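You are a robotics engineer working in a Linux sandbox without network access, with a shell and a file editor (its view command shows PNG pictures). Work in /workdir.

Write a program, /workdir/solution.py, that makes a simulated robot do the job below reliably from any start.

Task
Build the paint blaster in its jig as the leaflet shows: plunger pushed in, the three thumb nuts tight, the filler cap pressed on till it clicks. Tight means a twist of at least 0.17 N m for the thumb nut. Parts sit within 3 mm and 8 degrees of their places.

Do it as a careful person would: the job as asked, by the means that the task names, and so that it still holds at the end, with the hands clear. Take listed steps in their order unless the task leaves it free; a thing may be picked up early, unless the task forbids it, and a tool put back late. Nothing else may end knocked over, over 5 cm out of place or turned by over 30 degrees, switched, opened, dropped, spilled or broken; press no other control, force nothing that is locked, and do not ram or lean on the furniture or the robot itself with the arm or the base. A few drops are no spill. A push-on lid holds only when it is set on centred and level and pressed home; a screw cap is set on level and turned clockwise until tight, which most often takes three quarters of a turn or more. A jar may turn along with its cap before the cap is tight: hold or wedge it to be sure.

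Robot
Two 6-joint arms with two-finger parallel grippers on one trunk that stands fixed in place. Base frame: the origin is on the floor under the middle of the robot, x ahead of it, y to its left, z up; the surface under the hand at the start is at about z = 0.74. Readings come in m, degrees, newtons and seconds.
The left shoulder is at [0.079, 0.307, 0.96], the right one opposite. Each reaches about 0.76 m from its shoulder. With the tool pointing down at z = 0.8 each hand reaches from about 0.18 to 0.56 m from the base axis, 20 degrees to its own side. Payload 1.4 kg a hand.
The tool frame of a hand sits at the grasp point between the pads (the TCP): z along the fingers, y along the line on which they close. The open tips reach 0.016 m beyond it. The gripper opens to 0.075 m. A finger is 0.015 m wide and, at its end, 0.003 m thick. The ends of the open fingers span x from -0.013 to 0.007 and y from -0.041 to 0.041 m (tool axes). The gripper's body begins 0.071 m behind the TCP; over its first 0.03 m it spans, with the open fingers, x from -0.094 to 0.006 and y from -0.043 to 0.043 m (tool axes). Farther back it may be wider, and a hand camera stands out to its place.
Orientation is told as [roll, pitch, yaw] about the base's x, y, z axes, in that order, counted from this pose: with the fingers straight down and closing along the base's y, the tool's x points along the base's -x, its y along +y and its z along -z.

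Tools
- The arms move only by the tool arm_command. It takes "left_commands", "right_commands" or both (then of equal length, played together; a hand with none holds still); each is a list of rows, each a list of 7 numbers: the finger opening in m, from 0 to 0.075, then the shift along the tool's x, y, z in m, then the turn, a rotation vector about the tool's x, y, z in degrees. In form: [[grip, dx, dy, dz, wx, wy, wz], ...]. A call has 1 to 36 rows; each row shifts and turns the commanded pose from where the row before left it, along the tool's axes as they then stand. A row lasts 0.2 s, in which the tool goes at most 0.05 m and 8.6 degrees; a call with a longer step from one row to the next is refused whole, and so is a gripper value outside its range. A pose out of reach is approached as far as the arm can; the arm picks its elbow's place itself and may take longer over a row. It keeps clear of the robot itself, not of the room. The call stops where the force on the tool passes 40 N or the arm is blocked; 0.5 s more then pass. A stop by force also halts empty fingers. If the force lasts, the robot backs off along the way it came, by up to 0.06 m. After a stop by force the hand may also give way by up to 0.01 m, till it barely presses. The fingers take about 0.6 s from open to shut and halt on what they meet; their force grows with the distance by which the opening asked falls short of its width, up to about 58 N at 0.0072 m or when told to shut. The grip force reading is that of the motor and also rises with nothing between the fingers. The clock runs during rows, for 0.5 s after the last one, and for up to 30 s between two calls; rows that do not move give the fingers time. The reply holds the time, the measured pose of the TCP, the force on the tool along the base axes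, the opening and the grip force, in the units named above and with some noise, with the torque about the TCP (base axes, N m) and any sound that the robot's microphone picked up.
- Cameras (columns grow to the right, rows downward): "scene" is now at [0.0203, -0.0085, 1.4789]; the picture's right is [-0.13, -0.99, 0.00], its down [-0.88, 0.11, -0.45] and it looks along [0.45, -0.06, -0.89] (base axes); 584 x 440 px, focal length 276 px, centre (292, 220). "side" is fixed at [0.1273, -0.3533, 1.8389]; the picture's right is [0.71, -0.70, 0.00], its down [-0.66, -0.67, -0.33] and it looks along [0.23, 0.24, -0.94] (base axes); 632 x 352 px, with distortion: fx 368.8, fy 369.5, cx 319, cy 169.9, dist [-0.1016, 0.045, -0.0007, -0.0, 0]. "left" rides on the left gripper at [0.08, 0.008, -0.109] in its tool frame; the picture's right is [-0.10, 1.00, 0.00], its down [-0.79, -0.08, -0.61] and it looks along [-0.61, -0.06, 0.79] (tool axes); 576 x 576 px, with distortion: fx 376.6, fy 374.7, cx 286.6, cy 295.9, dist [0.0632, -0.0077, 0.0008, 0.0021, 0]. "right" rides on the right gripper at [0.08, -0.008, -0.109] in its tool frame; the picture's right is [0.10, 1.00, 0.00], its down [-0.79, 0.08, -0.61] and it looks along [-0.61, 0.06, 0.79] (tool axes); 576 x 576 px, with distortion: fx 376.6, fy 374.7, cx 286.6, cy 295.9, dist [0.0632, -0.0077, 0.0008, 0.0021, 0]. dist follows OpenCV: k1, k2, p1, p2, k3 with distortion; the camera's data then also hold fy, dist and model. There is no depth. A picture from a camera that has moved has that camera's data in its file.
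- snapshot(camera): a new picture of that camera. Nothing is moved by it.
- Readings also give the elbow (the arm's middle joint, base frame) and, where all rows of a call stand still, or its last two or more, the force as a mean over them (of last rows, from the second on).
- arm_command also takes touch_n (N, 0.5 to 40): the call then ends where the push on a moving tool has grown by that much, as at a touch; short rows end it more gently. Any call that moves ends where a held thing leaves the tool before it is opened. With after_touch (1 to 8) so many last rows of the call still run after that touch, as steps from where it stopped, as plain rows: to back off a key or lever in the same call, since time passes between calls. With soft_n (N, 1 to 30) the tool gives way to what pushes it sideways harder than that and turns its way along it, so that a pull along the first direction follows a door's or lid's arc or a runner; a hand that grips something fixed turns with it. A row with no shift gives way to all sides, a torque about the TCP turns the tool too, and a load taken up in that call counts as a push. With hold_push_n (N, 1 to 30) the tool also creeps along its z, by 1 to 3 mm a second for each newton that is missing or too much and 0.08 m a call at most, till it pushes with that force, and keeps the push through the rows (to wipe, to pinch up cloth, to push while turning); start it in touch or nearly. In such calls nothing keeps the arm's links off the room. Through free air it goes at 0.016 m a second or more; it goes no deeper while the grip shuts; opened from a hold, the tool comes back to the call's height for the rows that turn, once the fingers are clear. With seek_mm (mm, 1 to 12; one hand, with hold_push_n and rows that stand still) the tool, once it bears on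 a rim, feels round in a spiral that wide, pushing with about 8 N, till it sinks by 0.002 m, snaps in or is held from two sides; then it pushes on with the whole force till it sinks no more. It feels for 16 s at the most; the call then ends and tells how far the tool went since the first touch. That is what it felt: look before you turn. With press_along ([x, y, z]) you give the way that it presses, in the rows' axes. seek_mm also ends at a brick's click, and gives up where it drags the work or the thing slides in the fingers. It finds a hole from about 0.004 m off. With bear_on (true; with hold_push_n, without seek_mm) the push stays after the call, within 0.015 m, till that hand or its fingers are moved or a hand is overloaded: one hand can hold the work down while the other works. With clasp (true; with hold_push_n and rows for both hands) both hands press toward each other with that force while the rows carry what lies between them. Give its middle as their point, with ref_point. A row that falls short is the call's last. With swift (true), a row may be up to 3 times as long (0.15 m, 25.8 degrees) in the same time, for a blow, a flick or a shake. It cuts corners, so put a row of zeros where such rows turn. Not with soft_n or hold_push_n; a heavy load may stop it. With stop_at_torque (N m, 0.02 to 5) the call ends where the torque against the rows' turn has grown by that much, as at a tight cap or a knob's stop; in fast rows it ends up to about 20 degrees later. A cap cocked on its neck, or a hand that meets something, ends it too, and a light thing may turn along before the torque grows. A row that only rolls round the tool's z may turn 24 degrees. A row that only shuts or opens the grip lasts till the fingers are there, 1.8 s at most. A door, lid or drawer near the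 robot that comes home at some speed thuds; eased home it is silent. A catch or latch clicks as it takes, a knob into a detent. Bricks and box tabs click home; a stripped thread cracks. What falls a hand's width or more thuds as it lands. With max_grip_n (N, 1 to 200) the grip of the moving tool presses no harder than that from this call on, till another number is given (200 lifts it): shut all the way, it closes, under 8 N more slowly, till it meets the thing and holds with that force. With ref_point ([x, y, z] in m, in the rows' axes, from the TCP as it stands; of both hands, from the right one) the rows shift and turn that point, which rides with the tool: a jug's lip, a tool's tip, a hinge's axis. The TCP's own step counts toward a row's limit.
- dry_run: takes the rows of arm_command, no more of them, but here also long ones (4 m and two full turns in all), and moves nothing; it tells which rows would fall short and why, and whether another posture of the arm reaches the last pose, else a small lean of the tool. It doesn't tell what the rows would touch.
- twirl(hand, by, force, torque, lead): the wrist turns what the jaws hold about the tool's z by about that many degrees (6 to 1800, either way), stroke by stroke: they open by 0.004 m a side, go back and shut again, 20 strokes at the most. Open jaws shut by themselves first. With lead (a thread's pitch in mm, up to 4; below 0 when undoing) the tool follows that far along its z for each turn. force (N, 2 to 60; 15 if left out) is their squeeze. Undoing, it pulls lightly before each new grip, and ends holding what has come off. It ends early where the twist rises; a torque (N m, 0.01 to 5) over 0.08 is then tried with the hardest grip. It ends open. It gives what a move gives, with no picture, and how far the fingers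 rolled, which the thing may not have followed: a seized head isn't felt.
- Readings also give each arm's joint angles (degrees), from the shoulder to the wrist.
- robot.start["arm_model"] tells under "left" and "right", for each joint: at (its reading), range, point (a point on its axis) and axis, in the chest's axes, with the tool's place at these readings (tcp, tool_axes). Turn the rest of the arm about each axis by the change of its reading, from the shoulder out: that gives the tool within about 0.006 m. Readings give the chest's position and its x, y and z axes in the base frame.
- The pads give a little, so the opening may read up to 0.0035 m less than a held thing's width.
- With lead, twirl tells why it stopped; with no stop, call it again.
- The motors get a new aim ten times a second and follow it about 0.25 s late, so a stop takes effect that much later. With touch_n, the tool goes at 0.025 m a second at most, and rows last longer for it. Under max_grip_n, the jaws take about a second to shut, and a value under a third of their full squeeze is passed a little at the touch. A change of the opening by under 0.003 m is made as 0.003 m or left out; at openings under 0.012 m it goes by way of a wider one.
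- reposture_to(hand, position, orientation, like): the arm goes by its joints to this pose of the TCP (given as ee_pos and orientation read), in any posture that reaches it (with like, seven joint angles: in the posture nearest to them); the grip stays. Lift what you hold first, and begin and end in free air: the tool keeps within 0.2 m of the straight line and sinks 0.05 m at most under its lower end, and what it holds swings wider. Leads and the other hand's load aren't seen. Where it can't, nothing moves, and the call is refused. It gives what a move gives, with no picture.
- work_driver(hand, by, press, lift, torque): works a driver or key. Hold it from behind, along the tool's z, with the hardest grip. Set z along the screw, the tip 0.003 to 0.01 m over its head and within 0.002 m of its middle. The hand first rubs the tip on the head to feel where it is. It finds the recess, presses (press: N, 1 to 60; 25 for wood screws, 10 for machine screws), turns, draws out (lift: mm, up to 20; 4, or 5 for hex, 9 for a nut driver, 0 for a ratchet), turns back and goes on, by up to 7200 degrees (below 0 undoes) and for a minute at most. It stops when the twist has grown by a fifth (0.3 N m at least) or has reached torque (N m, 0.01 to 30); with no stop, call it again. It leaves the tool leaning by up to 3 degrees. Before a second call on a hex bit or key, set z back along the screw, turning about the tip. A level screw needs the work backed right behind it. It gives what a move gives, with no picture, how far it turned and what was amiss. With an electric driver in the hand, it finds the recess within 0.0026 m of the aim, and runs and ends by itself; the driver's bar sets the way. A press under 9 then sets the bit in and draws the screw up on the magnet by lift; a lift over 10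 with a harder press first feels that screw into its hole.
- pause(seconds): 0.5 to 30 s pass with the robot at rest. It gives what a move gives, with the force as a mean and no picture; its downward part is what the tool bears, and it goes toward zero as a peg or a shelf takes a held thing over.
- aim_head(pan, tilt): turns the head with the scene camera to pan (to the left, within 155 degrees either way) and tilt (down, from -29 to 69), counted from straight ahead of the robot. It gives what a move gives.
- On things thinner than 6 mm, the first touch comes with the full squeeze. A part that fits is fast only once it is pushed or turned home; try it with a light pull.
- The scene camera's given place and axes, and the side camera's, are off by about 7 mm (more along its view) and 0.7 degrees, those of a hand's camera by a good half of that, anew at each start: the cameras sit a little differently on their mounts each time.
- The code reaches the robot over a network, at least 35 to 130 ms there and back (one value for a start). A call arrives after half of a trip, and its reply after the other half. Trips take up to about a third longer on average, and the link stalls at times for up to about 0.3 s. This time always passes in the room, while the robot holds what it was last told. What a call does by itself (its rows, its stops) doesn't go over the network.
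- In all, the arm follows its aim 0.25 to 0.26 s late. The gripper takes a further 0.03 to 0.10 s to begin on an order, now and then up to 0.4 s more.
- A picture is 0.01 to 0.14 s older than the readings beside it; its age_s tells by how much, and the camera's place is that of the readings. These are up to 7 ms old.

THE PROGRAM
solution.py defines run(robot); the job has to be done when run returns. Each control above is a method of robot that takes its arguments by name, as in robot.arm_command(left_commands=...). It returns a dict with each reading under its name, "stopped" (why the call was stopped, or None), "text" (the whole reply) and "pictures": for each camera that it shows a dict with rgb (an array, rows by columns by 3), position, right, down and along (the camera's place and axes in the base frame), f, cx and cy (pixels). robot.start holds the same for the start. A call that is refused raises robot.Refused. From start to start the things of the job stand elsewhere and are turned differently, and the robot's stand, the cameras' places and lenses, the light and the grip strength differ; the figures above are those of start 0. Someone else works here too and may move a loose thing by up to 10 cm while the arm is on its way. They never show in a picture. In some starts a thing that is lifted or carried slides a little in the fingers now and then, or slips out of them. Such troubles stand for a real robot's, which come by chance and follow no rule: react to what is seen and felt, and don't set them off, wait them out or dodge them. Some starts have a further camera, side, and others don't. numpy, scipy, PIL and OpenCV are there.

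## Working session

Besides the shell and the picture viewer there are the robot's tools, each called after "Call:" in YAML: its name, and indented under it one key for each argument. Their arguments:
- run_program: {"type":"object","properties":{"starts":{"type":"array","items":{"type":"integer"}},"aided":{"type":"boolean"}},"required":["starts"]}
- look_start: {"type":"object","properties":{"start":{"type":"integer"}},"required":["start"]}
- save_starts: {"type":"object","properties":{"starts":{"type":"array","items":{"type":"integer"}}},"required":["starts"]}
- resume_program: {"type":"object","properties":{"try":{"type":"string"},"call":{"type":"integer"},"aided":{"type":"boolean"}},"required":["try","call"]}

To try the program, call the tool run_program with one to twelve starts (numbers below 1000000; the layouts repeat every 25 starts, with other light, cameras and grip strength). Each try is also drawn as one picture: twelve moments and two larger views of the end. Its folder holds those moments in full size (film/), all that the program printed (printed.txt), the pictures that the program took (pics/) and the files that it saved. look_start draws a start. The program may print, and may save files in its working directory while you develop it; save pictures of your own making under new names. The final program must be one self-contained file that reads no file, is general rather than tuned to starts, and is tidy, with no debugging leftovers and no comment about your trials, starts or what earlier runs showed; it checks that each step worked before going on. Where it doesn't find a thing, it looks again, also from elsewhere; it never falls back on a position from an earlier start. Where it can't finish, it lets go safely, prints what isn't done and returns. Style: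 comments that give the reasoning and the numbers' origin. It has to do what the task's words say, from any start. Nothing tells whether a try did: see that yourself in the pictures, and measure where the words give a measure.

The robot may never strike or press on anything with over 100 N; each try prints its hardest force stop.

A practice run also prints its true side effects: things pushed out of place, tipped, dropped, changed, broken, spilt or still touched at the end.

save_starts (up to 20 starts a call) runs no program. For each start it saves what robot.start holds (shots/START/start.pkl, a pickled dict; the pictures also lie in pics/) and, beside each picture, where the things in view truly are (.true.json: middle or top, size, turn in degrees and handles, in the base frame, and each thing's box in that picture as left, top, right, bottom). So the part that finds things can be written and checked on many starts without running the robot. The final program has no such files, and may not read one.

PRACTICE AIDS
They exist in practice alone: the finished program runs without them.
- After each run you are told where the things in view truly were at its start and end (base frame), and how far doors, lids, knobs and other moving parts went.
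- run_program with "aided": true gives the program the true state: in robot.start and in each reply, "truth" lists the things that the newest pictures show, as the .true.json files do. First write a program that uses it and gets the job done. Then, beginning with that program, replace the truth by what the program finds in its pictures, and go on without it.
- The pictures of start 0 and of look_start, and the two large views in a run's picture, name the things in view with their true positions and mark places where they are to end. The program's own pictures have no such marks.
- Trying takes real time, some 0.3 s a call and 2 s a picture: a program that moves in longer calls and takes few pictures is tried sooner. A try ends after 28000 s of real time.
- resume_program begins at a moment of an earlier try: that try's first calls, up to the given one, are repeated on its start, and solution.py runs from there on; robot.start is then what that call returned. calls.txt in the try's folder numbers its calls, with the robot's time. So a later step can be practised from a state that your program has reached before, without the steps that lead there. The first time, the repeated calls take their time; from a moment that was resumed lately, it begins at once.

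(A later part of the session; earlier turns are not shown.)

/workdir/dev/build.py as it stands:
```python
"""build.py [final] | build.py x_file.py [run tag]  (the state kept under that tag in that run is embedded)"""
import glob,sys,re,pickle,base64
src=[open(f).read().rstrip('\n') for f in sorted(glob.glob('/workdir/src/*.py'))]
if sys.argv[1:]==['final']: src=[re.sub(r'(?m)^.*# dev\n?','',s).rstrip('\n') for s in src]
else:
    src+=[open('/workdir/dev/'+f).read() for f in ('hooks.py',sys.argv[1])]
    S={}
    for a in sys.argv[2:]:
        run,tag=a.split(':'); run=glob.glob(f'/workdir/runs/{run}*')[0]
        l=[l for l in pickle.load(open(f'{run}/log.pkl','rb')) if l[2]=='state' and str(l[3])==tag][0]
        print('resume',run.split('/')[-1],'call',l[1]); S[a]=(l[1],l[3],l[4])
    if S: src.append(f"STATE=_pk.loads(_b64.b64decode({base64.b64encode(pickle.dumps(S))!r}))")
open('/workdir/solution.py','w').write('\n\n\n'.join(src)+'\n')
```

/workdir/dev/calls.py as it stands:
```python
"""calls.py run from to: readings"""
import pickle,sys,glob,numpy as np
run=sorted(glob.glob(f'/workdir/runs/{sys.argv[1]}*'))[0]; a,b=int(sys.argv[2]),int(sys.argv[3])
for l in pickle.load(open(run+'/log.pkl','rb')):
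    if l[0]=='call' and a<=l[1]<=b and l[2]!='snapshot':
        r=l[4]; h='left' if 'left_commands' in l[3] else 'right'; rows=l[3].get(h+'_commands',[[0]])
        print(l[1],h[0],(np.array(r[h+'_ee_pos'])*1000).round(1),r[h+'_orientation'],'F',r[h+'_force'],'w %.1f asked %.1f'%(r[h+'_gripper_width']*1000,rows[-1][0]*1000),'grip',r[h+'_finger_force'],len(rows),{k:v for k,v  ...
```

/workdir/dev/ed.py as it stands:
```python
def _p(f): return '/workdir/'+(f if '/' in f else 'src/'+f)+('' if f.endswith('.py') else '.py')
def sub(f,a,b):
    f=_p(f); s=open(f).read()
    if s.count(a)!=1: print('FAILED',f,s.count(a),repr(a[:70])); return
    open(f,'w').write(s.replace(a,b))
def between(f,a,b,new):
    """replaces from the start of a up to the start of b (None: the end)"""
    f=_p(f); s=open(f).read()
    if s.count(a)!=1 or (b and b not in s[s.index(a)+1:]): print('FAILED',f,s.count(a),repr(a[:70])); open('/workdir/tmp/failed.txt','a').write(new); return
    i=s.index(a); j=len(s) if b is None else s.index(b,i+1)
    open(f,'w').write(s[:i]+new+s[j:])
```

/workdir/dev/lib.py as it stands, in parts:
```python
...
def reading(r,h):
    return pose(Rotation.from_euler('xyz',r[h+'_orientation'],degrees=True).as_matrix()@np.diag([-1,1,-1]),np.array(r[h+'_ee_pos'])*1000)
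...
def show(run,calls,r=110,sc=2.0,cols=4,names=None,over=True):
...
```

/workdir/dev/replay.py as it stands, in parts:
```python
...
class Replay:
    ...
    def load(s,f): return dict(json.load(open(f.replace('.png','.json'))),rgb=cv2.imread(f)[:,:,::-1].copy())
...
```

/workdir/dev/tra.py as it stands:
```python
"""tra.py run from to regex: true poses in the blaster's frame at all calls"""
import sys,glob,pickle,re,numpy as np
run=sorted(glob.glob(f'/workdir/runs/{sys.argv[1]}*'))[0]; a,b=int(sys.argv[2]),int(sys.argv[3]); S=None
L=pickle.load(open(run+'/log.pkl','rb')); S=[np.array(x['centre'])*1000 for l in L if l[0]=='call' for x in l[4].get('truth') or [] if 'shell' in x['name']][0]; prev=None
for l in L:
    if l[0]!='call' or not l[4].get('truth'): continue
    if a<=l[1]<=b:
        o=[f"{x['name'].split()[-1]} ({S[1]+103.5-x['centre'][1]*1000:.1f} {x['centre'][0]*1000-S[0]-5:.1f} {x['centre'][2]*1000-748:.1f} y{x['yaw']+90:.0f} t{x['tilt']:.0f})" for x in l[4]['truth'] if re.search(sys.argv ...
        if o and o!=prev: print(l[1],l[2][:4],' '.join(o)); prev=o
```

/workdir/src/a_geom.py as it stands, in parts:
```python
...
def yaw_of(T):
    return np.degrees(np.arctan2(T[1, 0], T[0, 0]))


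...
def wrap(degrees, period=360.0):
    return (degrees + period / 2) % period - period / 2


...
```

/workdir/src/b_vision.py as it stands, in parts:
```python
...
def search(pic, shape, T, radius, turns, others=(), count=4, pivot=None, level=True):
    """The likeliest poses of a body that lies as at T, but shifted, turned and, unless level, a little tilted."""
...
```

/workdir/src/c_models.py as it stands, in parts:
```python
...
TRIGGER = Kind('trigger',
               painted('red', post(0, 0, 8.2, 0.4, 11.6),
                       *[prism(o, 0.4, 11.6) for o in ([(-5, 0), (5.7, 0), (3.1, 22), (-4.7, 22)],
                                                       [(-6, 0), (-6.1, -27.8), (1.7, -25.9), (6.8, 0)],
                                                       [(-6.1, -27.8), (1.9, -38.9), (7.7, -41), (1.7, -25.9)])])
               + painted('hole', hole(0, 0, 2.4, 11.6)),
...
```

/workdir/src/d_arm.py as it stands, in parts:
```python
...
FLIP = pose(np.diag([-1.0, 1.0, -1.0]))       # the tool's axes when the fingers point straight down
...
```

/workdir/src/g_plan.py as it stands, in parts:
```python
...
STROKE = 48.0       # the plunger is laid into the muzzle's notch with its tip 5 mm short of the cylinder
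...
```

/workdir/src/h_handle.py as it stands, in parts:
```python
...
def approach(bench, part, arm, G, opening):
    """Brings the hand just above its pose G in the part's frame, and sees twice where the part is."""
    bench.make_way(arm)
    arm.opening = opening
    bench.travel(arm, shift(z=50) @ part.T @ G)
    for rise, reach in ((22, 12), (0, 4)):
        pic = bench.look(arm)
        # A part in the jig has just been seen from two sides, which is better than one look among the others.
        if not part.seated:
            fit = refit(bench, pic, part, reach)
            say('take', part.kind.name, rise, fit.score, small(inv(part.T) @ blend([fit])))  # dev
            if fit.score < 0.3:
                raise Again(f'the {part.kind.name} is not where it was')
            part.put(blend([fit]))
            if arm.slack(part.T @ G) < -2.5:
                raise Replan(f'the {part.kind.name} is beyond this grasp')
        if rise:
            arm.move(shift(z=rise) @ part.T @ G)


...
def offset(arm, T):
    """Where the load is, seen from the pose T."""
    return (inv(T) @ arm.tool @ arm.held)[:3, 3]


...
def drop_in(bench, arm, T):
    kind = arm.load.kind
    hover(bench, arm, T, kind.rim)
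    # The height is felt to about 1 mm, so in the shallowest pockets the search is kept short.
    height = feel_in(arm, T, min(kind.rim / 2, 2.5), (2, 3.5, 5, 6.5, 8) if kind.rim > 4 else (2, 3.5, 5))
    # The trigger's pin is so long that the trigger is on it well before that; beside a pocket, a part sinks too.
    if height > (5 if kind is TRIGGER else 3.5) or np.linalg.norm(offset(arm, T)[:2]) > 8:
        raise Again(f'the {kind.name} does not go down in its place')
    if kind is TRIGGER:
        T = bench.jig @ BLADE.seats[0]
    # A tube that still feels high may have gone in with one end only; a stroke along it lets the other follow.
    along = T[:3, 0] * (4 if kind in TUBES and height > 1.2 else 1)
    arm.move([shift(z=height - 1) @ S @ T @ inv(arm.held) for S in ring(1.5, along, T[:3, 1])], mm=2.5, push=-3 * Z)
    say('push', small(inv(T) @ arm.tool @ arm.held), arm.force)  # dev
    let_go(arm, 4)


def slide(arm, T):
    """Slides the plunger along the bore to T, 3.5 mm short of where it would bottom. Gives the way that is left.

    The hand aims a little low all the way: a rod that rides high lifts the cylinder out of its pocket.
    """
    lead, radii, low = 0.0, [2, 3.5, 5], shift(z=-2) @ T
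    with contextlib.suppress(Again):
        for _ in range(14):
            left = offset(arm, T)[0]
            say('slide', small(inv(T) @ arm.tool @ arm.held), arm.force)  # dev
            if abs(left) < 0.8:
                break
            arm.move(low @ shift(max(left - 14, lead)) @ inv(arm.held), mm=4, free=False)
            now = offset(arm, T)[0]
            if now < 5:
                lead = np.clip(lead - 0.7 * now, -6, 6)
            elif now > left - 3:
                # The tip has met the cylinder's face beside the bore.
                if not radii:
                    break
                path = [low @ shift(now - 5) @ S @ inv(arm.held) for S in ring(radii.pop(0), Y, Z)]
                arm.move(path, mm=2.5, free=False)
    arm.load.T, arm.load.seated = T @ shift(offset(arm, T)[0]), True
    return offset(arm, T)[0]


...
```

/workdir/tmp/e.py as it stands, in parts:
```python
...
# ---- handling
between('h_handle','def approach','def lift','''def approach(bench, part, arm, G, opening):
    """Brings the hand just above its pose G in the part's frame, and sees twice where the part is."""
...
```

```bash
cd /workdir/dev; cat > grasps.py <<'E'
"""grasps.py: outcome of each PLAN by kind, width, lean"""
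import pickle,glob,sys,collections,re
R=collections.defaultdict(list)
for f in sorted(glob.glob('/workdir/runs/02[6-9]*/log.pkl')+glob.glob('/workdir/runs/0[3-9]*/log.pkl')):
    run=f.split('/')[-2][-3:]; cur=None
    for l in pickle.load(open(f,'rb')):
        if l[0]=='note' and l[2]=='say':
            s=l[3]
            if s.startswith('PLAN'):
                w=s.split(); cur=[' '.join(w[1:-4]),w[-2],int(w[-3]),run,l[1],None]; R[cur[0],cur[1]].append(cur)
            if s.startswith('AGAIN') and cur and cur[5] is None and s[6:].startswith(cur[0]): cur[5]=s[7+len(cur[0]):]
for k,r in sorted(R.items()):
    if sys.argv[1:] and not re.search(sys.argv[1],k[0]): continue
    bad=[x for x in r if x[5] and 'not where' not in x[5] and 'beyond this' not in x[5]]
    print(k,len(r),'leans',dict(sorted(collections.Counter(x[2] for x in r).items())))
    for x in bad: print('      ',x[2],x[3],x[4],re.sub(r'stopped in row \d+ \(\w+ hand\): ','',x[5])[:40])
E
python grasps.py
```

```text
('air chamber', '22') 38 leans {-12: 3, 0: 11, 10: 5, 20: 15, 35: 2, 41: 2}
('air chamber', '42') 9 leans {28: 6, 35: 3}
('barrel', '12.20') 46 leans {-24: 2, 0: 23, 10: 8, 20: 4, 28: 2, 35: 3, 41: 1, 46: 3}
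       0 131 168 the barrel does not go down
('cover', '15') 41 leans {-12: 3, 0: 21, 10: 6, 20: 5, 28: 4, 35: 2}
       0 119 376 the cover does not go down
       0 119 412 the cover does not go down
       -12 163 320 the held thing left the tool; the comman
       0 185 364 the cover does not go down in its place
('filler cap', '23') 40 leans {-24: 2, 0: 3, 20: 6, 28: 22, 35: 6, 41: 1}
       28 122 660 the arm was blocked; the commanded pose 
       28 122 968 the fingers missed the filler cap
('nozzle', '18') 3 leans {41: 3}
('nozzle', '45') 52 leans {-12: 7, 0: 27, 10: 12, 20: 2, 28: 2, 35: 1, 41: 1}
('plunger', '22') 76 leans {-24: 2, 0: 8, 10: 21, 20: 13, 28: 9, 35: 8, 41: 7, 46: 8}
       20 104 151 the plunger is not in its place
       10 111 128 the plunger is not in its place
       10 115 138 the plunger is not in its place
       20 148 172 the fingers came down on the plunger
       35 185 133 the plunger does not go in
('plunger', '9.60') 4 leans {46: 4}
('pump cylinder', '24.40') 61 leans {-12: 1, 0: 23, 10: 13, 20: 10, 28: 7, 35: 5, 41: 2}
       0 160 118 the pump cylinder does not go down
('spring', '13') 7 leans {20: 3, 35: 3, 41: 1}
       20 143 632 the fingers came down on the spring
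('spring', '22') 37 leans {10: 25, 20: 5, 28: 3, 35: 3, 41: 1}
       10 122 314 the held thing left the tool; the comman
       35 143 330 the spring is not in its place
       20 143 425 the fingers came down on the spring
       20 143 589 the spring is not in its place
('tank', '15.80') 41 leans {-12: 2, 0: 4, 10: 3, 20: 7, 28: 6, 35: 5, 41: 9, 46: 5}
       10 135 355 the held thing left the tool; the comman
       41 149 274 the fingers missed the tank
       35 149 289 the held thing left the tool; the comman
('tank', '49.50') 1 leans {10: 1}
('thumb nut', '23.40') 119 leans {-24: 6, -12: 1, 0: 50, 10: 27, 20: 13, 28: 14, 35: 8}
       0 122 578 the held thing left the tool; the comman
       -24 160 568 the thumb nut has come off its stud
('trigger', '16.40') 45 leans {-24: 2, -12: 1, 0: 18, 10: 7, 20: 12, 35: 3, 41: 2}
       20 140 295 the trigger does not go down
       0 160 303 the fingers came down on the trigger
('trigger', '64') 9 leans {0: 2, 10: 1, 20: 2, 41: 2, 46: 2}
       20 160 344 the fingers came down on the trigger
('valve block', '30') 50 leans {0: 13, 10: 16, 20: 16, 28: 3, 35: 1, 46: 1}
       35 169 70 the fingers came down on something
       20 169 109 the fingers came down on something
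('valve block', '50') 16 leans {10: 4, 20: 9, 28: 1, 46: 2}
       20 188 73 the held thing left the tool; the comman
```

```bash
cd /workdir/dev; ./R <<'E'
from lib import *
show('030_start149',[277,279,291,293,299,313],r=170,sc=1.5,cols=3,names=['tank'])
E
python calls.py 030_start149 279 282; python calls.py 030_start149 293 298
```

```text
280 r [626.1 -54.  798.2] [3.9, -42.3, -2.4] F [-2.9, -1.0, 0.4] w 37.9 asked 37.8 grip 0.1 8   
281 r [628.2 -52.6 798.1] [4.2, -42.9, -2.7] F [-0.3, 0.4, 0.0] w 23.0 asked 23.8 grip 0.0 7   
282 r [630.5 -52.4 799. ] [4.8, -43.5, -3.2] F [0.9, -0.7, 0.5] w 0.0 asked 0.0 grip 36.5 2 {'max_grip_n': 40}  
294 r [620.  -51.2 801. ] [3.7, -37.1, 7.2] F [-0.8, 0.1, -0.3] w 39.4 asked 37.8 grip 0.1 8   
295 r [619.2 -50.3 800.3] [3.3, -36.9, 7.4] F [-1.1, -0.1, -1.6] w 39.4 asked 37.8 grip 0.1 4   
296 r [622.6 -49.4 798.9] [3.7, -37.6, 7.2] F [3.6, 1.6, -0.1] w 25.5 asked 23.8 grip 0.1 8   
297 r [624.3 -49.1 801.2] [4.0, -38.3, 7.0] F [1.8, -0.1, 1.6] w 13.6 asked 0.0 grip 32.5 2 {'max_grip_n': 40}  
298 r [621.9 -51.4 823.9] [3.7, -37.6, 7.1] F [3.3, 1.7, 0.2] w 12.2 asked 0.0 grip 53.5 5   
```

View /workdir/tmp/a.png

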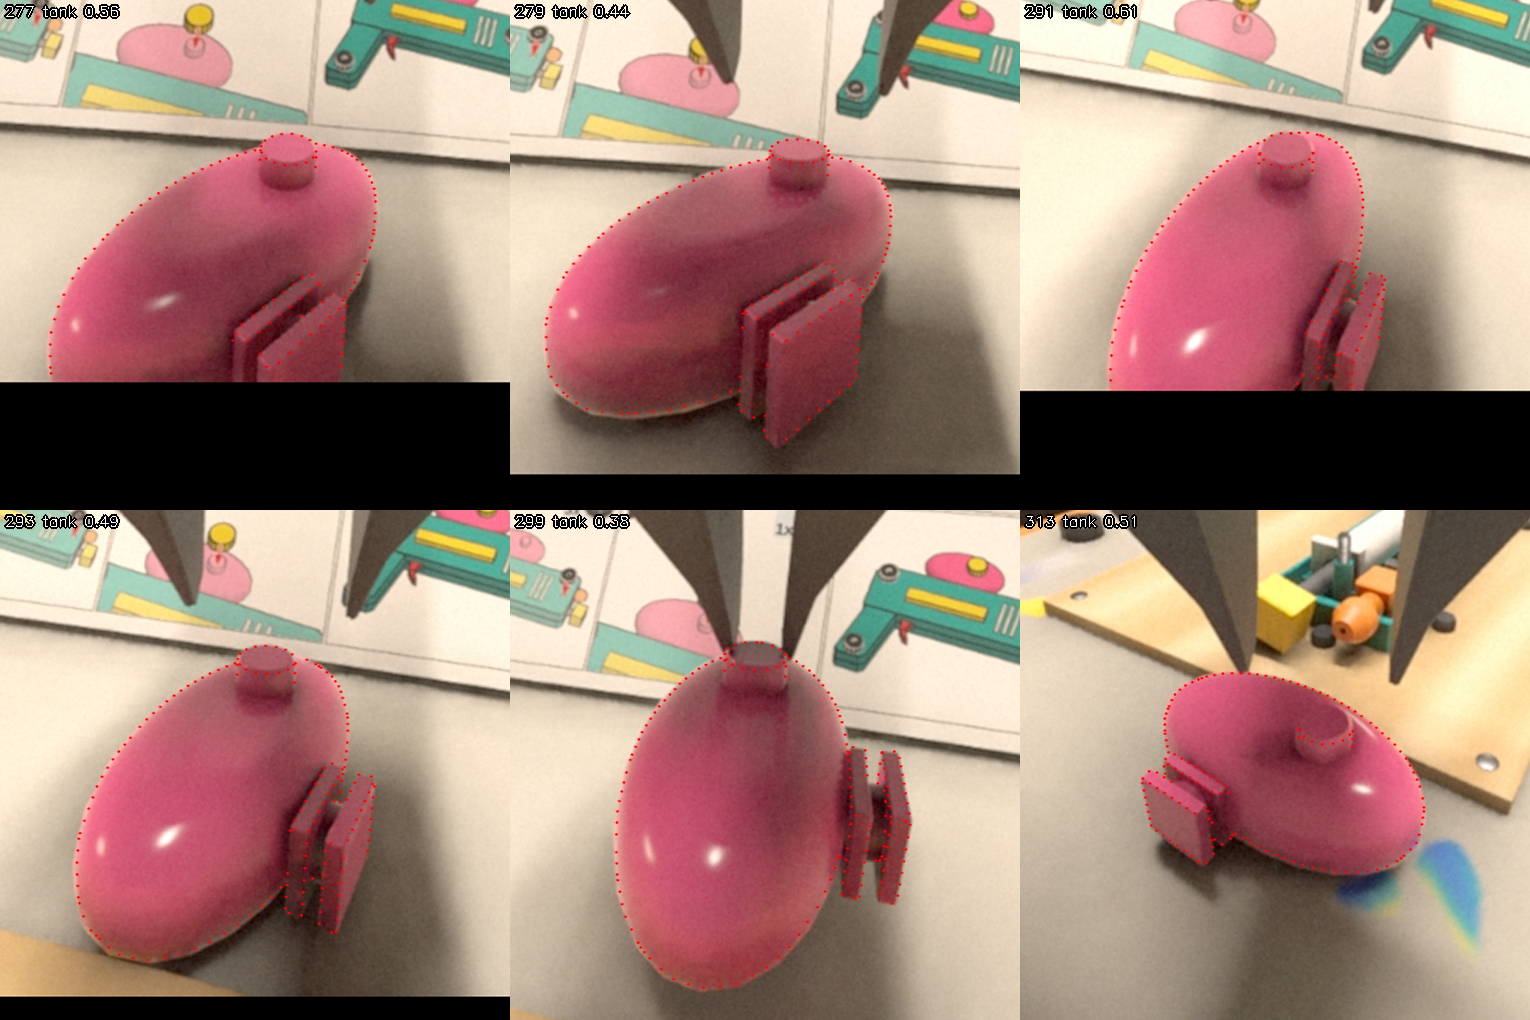

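```bash
cd /workdir/dev; ./R <<'E'
from lib import *
import re
rows=[]
for f in sorted(glob.glob('/workdir/runs/02[5-9]*/log.pkl')+glob.glob('/workdir/runs/0[3-9]*/log.pkl')):
    run=f.split('/')[-2][-3:]; L=pickle.load(open(f,'rb')); C={l[1]:l for l in L if l[0]=='call'}
    def tr(c):
        for k in range(c,0,-1):
            for x in C[k][4].get('truth') or []:
                if 'tank' in x['name']: return x
    cur=None
    for l in L:
        if l[0]=='note' and l[2]=='say':
            s=l[3]
            if s.startswith('PLAN'): w=s.split(); cur=(w[2],int(w[3]),w[5]) if s.startswith('PLAN tank') and w[4]=='15.80' else None
            if cur and s.startswith('take tank 0'): c0=l[1]
            if cur and s.startswith('width'):
                c=l[1]; h=cur[0]; a,b=tr(c0),tr(c)
                if not a: continue
                hy=yaw_of(reading(C[c][4],h)@FLIP); rel=wrap(hy-a['yaw'])
                rows.append((round(rel),cur[1],run,c,wrap(b['yaw']-a['yaw']),round(C[c][4][h+'_gripper_width']*1000,1),round(C[c+1][4].get(h+'_gripper_width',0)*1000,1),tr(c+1)['tilt'],cur[2]))
for r in sorted(rows,key=lambda r:(r[1],abs(r[0]))): print(*r)
E
```

```text
18 -12 132 316 0.0 14.8 14.8 0 False
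179 -12 140 371 17.0 14.4 14.4 1 False
158 0 110 275 0.0 14.8 14.8 1 True
158 0 160 396 3.0 14.9 14.9 0 True
158 0 185 351 2.0 14.4 14.4 0 True
159 0 140 386 3.0 14.8 14.8 0 True
17 10 135 362 -1.0 14.4 14.4 1 True
120 10 120 390 0.0 15.0 15.0 0 True
121 10 145 411 0.0 14.7 14.7 0 True
26 20 119 361 1.0 14.3 14.3 0 True
121 20 124 290 1.0 14.5 14.5 1 True
-121 20 139 370 0.0 14.7 14.7 1 False
121 20 148 372 0.0 14.6 14.6 0 True
121 20 149 316 -3.0 14.6 14.6 0 True
-122 20 114 335 -1.0 14.8 14.8 0 False
123 20 100 396 0.0 14.5 14.5 0 True
125 20 132 333 2.0 14.7 14.7 1 True
135 20 163 307 6.0 14.3 14.3 2 True
135 20 188 314 1.0 14.4 14.4 1 True
-162 20 101 284 -1.0 14.6 14.6 1 True
20 28 122 411 0.0 14.4 14.4 0 True
20 28 129 351 3.0 14.4 14.4 1 True
20 28 147 401 0.0 14.5 14.5 1 True
21 28 137 401 1.0 14.6 14.6 1 True
26 28 133 398 0.0 14.6 14.6 0 True
-135 28 133 384 -1.0 14.6 14.6 0 False
4 35 121 332 0.0 14.5 14.5 0 True
4 35 146 319 17.0 14.3 14.3 0 True
18 35 149 297 21.0 13.6 12.2 4 False
22 35 109 310 0.0 14.3 14.3 0 True
22 35 134 333 2.0 14.4 14.4 0 True
142 35 134 361 6.0 75.0 75.0 7 True
17 41 124 277 1.0 14.3 14.3 1 False
-20 41 122 396 1.0 14.4 14.4 0 False
36 41 136 277 0.0 14.4 14.4 1 True
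37 41 114 348 -1.0 14.8 14.8 1 True
38 41 124 264 9.0 0.0 0.0 0 False
38 41 106 255 -1.0 14.7 14.7 0 True
38 41 131 314 -2.0 14.3 14.3 0 True
38 41 139 385 -4.0 14.2 14.2 0 True
38 41 149 282 30.0 0.0 0.0 0 False
-40 41 147 386 0.0 14.5 14.5 1 False
44 41 117 270 -1.0 14.4 14.4 0 True
44 41 142 488 -1.0 14.4 14.4 0 True
17 46 141 315 -1.0 14.7 14.7 0 True
37 46 116 279 0.0 14.8 14.4 0 True
138 46 118 306 -1.0 14.6 14.6 0 True
139 46 148 356 2.0 14.6 14.6 2 False
139 46 193 311 2.0 14.4 14.4 1 True
```

```bash
cd /workdir/dev; W=120 ./P 030_start185 143 167; python tra.py 030_start185 143 167 "plunger$|cylin" | tail -22; W=120 ./P 030_start185 372 390; python tra.py 030_start185 372 391 "cover|shell"
```

```text
144 held 0.53 [0.1 0 0.6 0.2 0 0.6] 0.58 [1.5 -0.1 0.7 0 -1.1 0.5] 21.20 False
146 held 0.50 [0.3 0.1 -0.1 0.1 0 -0] 0.56 [1.7 0 0.4 0 -1 -0.2] 21.20 True
148 held 0.43 [1.2 0.1 0 0 0 -0.1] 0.53 [1.7 0.1 0.4 0 -1.2 -0.2] 21.20 True
148 off [-1.6 -1.7 0.1 -0.3 1.4 -0.3]
149 down [0.3 0.1 2.5 0.1 0.1 -0] [-2.   1.9  0.4]
150 down [2.4 0 2.3 0.2 -0.2 -0.1] [-3.6  5.5  2.1]
151 ring [3.5] [-0.3 1.1 3.1 0.3 0 0] [ 1.4 -1.5  1.1]
152 down [0.5 1.8 2.9 0.3 -0.2 0.1] [-3.6  3.8  1.6]
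153 ring [] [-0.3 0.9 4 0.1 0.1 0.1] [ 0.5 -1.9  0.6]
154 down [1.3 1.7 3.6 0.3 -0.2 0.2] [ 0.2 -0.1  1.9]
154 slide [49.3 1.7 3.6 0.3 -0.2 0.2] [ 0.2 -0.1  1.9]
155 slide [39.1 1.4 2.3 0 -0.7 -0.4] [-4.2  4.6  2.5]
156 slide [31.6 1.5 3.1 0.5 -1 -0.5] [ 2.9 -2.9  0.8]
157 slide [23.2 0.9 2.7 0.2 -0.8 -0.3] [-1.2  2.4  0. ]
158 slide [14.7 2.3 2.1 0.4 -1.1 -0.2] [-4.1  2.3  2. ]
159 slide [7.4 1.3 2.1 0.3 -1.2 -0.4] [-1.7  1.3  1.5]
161 slide [7.4 1.2 2.3 0 -0.8 -0.2] [ 0.  -0.3  0.9]
163 slide [6.4 0.9 2.7 -0.1 -1 -0.3] [ 0.6 -0.2  1.3]
165 slide [4.7 1.4 2.4 0.1 -0.8 -0.1] [-0.4 -0.2  2.2]
167 AGAIN plunger the plunger does not go in
143 arm_ cylinder (151.5 21.0 17.0 y0 t0) plunger (-153.5 252.0 31.0 y32 t4)
145 arm_ cylinder (151.5 21.0 17.0 y0 t0) plunger (240.5 18.0 41.0 y0 t1)
146 snap cylinder (151.5 21.0 17.0 y0 t0) plunger (240.5 18.0 42.0 y0 t1)
147 arm_ cylinder (151.5 21.0 17.0 y0 t0) plunger (246.5 19.0 22.0 y0 t1)
149 arm_ cylinder (151.5 21.0 17.0 y0 t0) plunger (247.5 21.0 17.0 y0 t0)
150 arm_ cylinder (151.5 21.0 17.0 y0 t0) plunger (248.5 21.0 17.0 y0 t1)
151 arm_ cylinder (151.5 21.0 17.0 y0 t0) plunger (247.5 21.0 17.0 y0 t0)
152 arm_ cylinder (151.5 21.0 17.0 y0 t0) plunger (247.5 21.0 17.0 y0 t1)
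153 arm_ cylinder (151.5 21.0 17.0 y0 t0) plunger (245.5 22.0 17.0 y0 t0)
154 arm_ cylinder (151.5 21.0 17.0 y0 t0) plunger (247.5 22.0 17.0 y0 t0)
155 arm_ cylinder (151.5 22.0 17.0 y0 t0) plunger (238.5 21.0 17.0 y0 t0)
156 arm_ cylinder (151.5 22.0 17.0 y0 t0) plunger (229.5 22.0 17.0 y0 t0)
157 arm_ cylinder (151.5 22.0 17.0 y0 t0) plunger (222.5 21.0 17.0 y0 t0)
158 arm_ cylinder (151.5 22.0 17.0 y0 t0) plunger (213.5 22.0 17.0 y0 t1)
159 arm_ cylinder (151.5 22.0 17.0 y0 t0) plunger (206.5 22.0 17.0 y0 t0)
161 arm_ cylinder (151.5 22.0 17.0 y0 t0) plunger (205.5 22.0 17.0 y0 t0)
162 arm_ cylinder (151.5 22.0 17.0 y0 t0) plunger (204.5 22.0 17.0 y0 t0)
163 arm_ cylinder (151.5 22.0 17.0 y0 t1) plunger (204.5 22.0 17.0 y0 t0)
164 arm_ cylinder (151.5 22.0 17.0 y0 t0) plunger (202.5 22.0 17.0 y0 t1)
165 arm_ cylinder (152.5 22.0 18.0 y0 t2) plunger (203.5 23.0 17.0 y0 t1)
166 arm_ cylinder (152.5 22.0 18.0 y0 t2) plunger (203.5 23.0 17.0 y0 t0)
167 arm_ cylinder (152.5 22.0 17.0 y0 t0) plunger (246.5 22.0 16.0 y0 t1)
373 held 0.53 [0.3 -0.5 -0.2 -0.1 0.2 -0.1] 0.64 [0.2 -0.6 -0.8 0.1 0.9 -0.1] 15.30 False
375 held 0.59 [2.3 -1.1 -2.1 -0.2 0 0.1] 0.55 [0.9 -0.6 -4.2 -0.1 -0.1 0.1] 15.00 False
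377 held 0.59 [-0.3 0.1 -0.4 0 0 -0] 0.52 [-0.8 0.3 -1.7 -0.3 -1.6 0.2] 15.00 False
377 off [-2.2 -0.1 0.6 -0.3 0.1 0.2]
378 down [-0.7 0.6 16 0 0.2 0.1] [ 1.4 -1.6  1. ]
379 down [0.3 -0.2 15.8 0 0.3 -0.1] [-1.9  1.5  0.2]
380 ring [3.5, 5, 6.5, 8] [-1.8 0.9 15.6 0 0.2 -0] [-3.3  3.2 -0.8]
381 down [-0.9 1.3 15.3 0.2 0.2 -0] [ 0.5 -1.7  1.3]
382 ring [5, 6.5, 8] [-1.1 1.4 15.2 0.1 0.1 0.1] [ 1.9 -2.   0.9]
383 down [-0.6 1.1 15.2 0.2 0.2 -0] [-1.8 -0.4  2.3]
384 ring [6.5, 8] [-0.8 -0.4 15.4 -0.2 0.1 0.1] [-3.4  3.9 -0.2]
385 down [-0.9 1 14.8 0.2 0.2 -0] [-3.5  3.6  2.4]
386 ring [8] [-1.2 1 15.2 0 0 0] [0.6 0.  0.9]
387 down [-0.6 1.3 15.5 0.3 0.2 -0.1] [ 3.4 -3.1  2.6]
388 ring [] [-0.6 -0.4 9.5 -0.4 0 -0.1] [ 0.9 -0.9 -0.9]
389 down [-1.1 0.6 5.3 0 0 -0.2] [-0.9  0.3 -0.8]
390 down [-2 0.8 4.7 0 0 0] [ 0.4  0.  -0.4]
390 AGAIN cover the cover does not go down in its place
372 arm_ cover (-200.5 -103.0 35.0 y2 t0) shell (103.5 -5.0 23.0 y0 t0)
374 arm_ cover (102.5 -5.0 60.0 y0 t1) shell (103.5 -5.0 23.0 y0 t0)
376 arm_ cover (104.5 -5.0 44.0 y0 t1) shell (103.5 -5.0 23.0 y0 t0)
378 arm_ cover (104.5 -5.0 41.0 y0 t1) shell (103.5 -5.0 23.0 y0 t0)
380 arm_ cover (104.5 -4.0 41.0 y0 t1) shell (103.5 -5.0 23.0 y0 t0)
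384 arm_ cover (103.5 -4.0 41.0 y1 t1) shell (103.5 -5.0 23.0 y0 t0)
385 arm_ cover (103.5 -4.0 41.0 y0 t1) shell (103.5 -5.0 23.0 y0 t0)
388 arm_ cover (104.5 -5.0 35.0 y0 t1) shell (103.5 -5.0 23.0 y0 t0)
389 arm_ cover (104.5 -5.0 31.0 y0 t0) shell (103.5 -5.0 23.0 y0 t0)
391 arm_ cover (104.5 -5.0 68.0 y0 t0) shell (103.5 -6.0 23.0 y0 t0)
```

```bash
cd /workdir/dev; W=120 ./P 030_start188 73 92; python tra.py 030_start188 78 92 "valve"; python calls.py 030_start188 80 85;  W=120 ./P 030_start148 172 190; python tra.py 030_start148 165 185 "plunger$"; ./R <<'E'
from ed import *
sub('h_handle','''    # The trigger's pin is so long that the trigger is on it well before that; beside a pocket, a part sinks too.
    if height > (5 if kind is TRIGGER else 3.5) or np.linalg.norm(offset(arm, T)[:2]) > 8:
''','''    # What has gone over half way down a pin finds the rest by itself. Beside its pocket, a part sinks, too.
    if height > max(3.5, 0.4 * kind.rim) or np.linalg.norm(offset(arm, T)[:2]) > 8:
''')
sub('h_handle','''            if now < 5:
                lead = np.clip(lead - 0.7 * now, -6, 6)
            elif now > left - 3:
''','''            if now < 9:
                lead = np.clip(lead - 0.7 * now, -8, 6)
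            elif now > max(left - 3, STROKE - 14):
''')
E
```

```text
73 RESULT air chamber 0.32 0.86 [0.37 0.3  0.11 0.26 0.33 0.85] True
73 PLAN valve block right 20 50 True
76 take valve block 22 0.66 [1.1 -2.1 -0.3 0 0.3 0.3]
78 take valve block 0 0.62 [0.3 0 -0.4 0 0.4 0.2]
79 touched 0.23
80 at [2 -1.4 2.2 0.3 0.2 -0.2]
81 at [0.1 -0.4 0.4 0 0 0.1]
82 width 49.50 50
84 held 0.44 [-1.8 -0.2 1.4 -0.1 0 0.3] 0.46 [-1.3 -0.2 2.2 -0.1 -0.9 0.3] 49.50 False
85 >> right joints allow a turn about the tool's z of: [60, -20] stopped in row 5 (right hand): the held thing left the 
85 AGAIN valve block stopped in row 5 (right hand): the held thing left the tool; the commanded pose is now the measured
92 FOUND [('valve block', [587, -175, 752], (0.56), True)] MISSING []
92 PLAN valve block right 20 50 True
78 snap block (350.5 198.0 5.0 y226 t0)
82 arm_ block (350.5 199.0 7.0 y226 t0)
83 arm_ block (350.5 198.0 35.0 y226 t0)
85 arm_ block (348.5 192.0 5.0 y220 t0)
80 r [ 575.9 -181.5  767.6] [-0.3, -18.8, -43.1] F [3.6, 1.3, 0.0] w 72.0 asked 72.0 grip 0.1 6   
81 r [ 577.4 -181.6  769.9] [0.2, -19.0, -43.5] F [-4.6, -0.1, 0.7] w 72.0 asked 72.0 grip 0.0 4   
82 r [ 578.7 -180.2  773. ] [0.4, -19.2, -43.3] F [3.9, 1.3, 0.7] w 49.5 asked 0.0 grip 25.7 2 {'max_grip_n': 25}  
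83 r [ 577.9 -180.9  800.4] [0.3, -19.2, -43.1] F [1.5, 0.1, 0.5] w 49.5 asked 0.0 grip 24.7 5   
85 r [ 575.3 -170.2  847.5] [0.5, -18.7, -39.5] F [-5.2, -1.9, -0.3] w 3.9 asked 0.0 grip 0.0 27   stopped in row 5 (right hand): the held thing left the tool;
172 PLAN plunger right 20 22 True
175 take plunger 22 0.65 [-0.9 0.8 -0.9 0 0.1 0.1]
177 take plunger 0 0.52 [-0.2 -0.2 -1.4 0 0.1 0.2]
178 touched 1.41
179 at [2.9 -1.1 3 0 0.5 0.2]
180 at [-1.6 0.9 -2.6 -0.1 -0.4 -0]
181 at [-1.7 2.4 -4.2 -0.4 -0.3 -0.1]
181 AGAIN plunger the fingers came down on the plunger
189 FOUND [('plunger', [386, 163, 748], (0.72), True)] MISSING []
189 PLAN plunger right 28 22 True
165 arm_ plunger (-109.5 120.0 29.0 y171 t4)
167 arm_ plunger (-80.5 -30.0 22.0 y-71 t4)
169 arm_ plunger (-79.5 -32.0 1.0 y-71 t4)
```

```bash
cd /workdir/dev; python build.py x_full.py; python -c "import ast;ast.parse(open('/workdir/solution.py').read())"; tail -8 ../solution.py; cp -r ../src ../bak/src_c13c
```

```text
_run=run
def run(robot):
    robot=Log(robot)
    try: _run(robot)
    finally: save()
LIMITS=(1.0,2.5)
```

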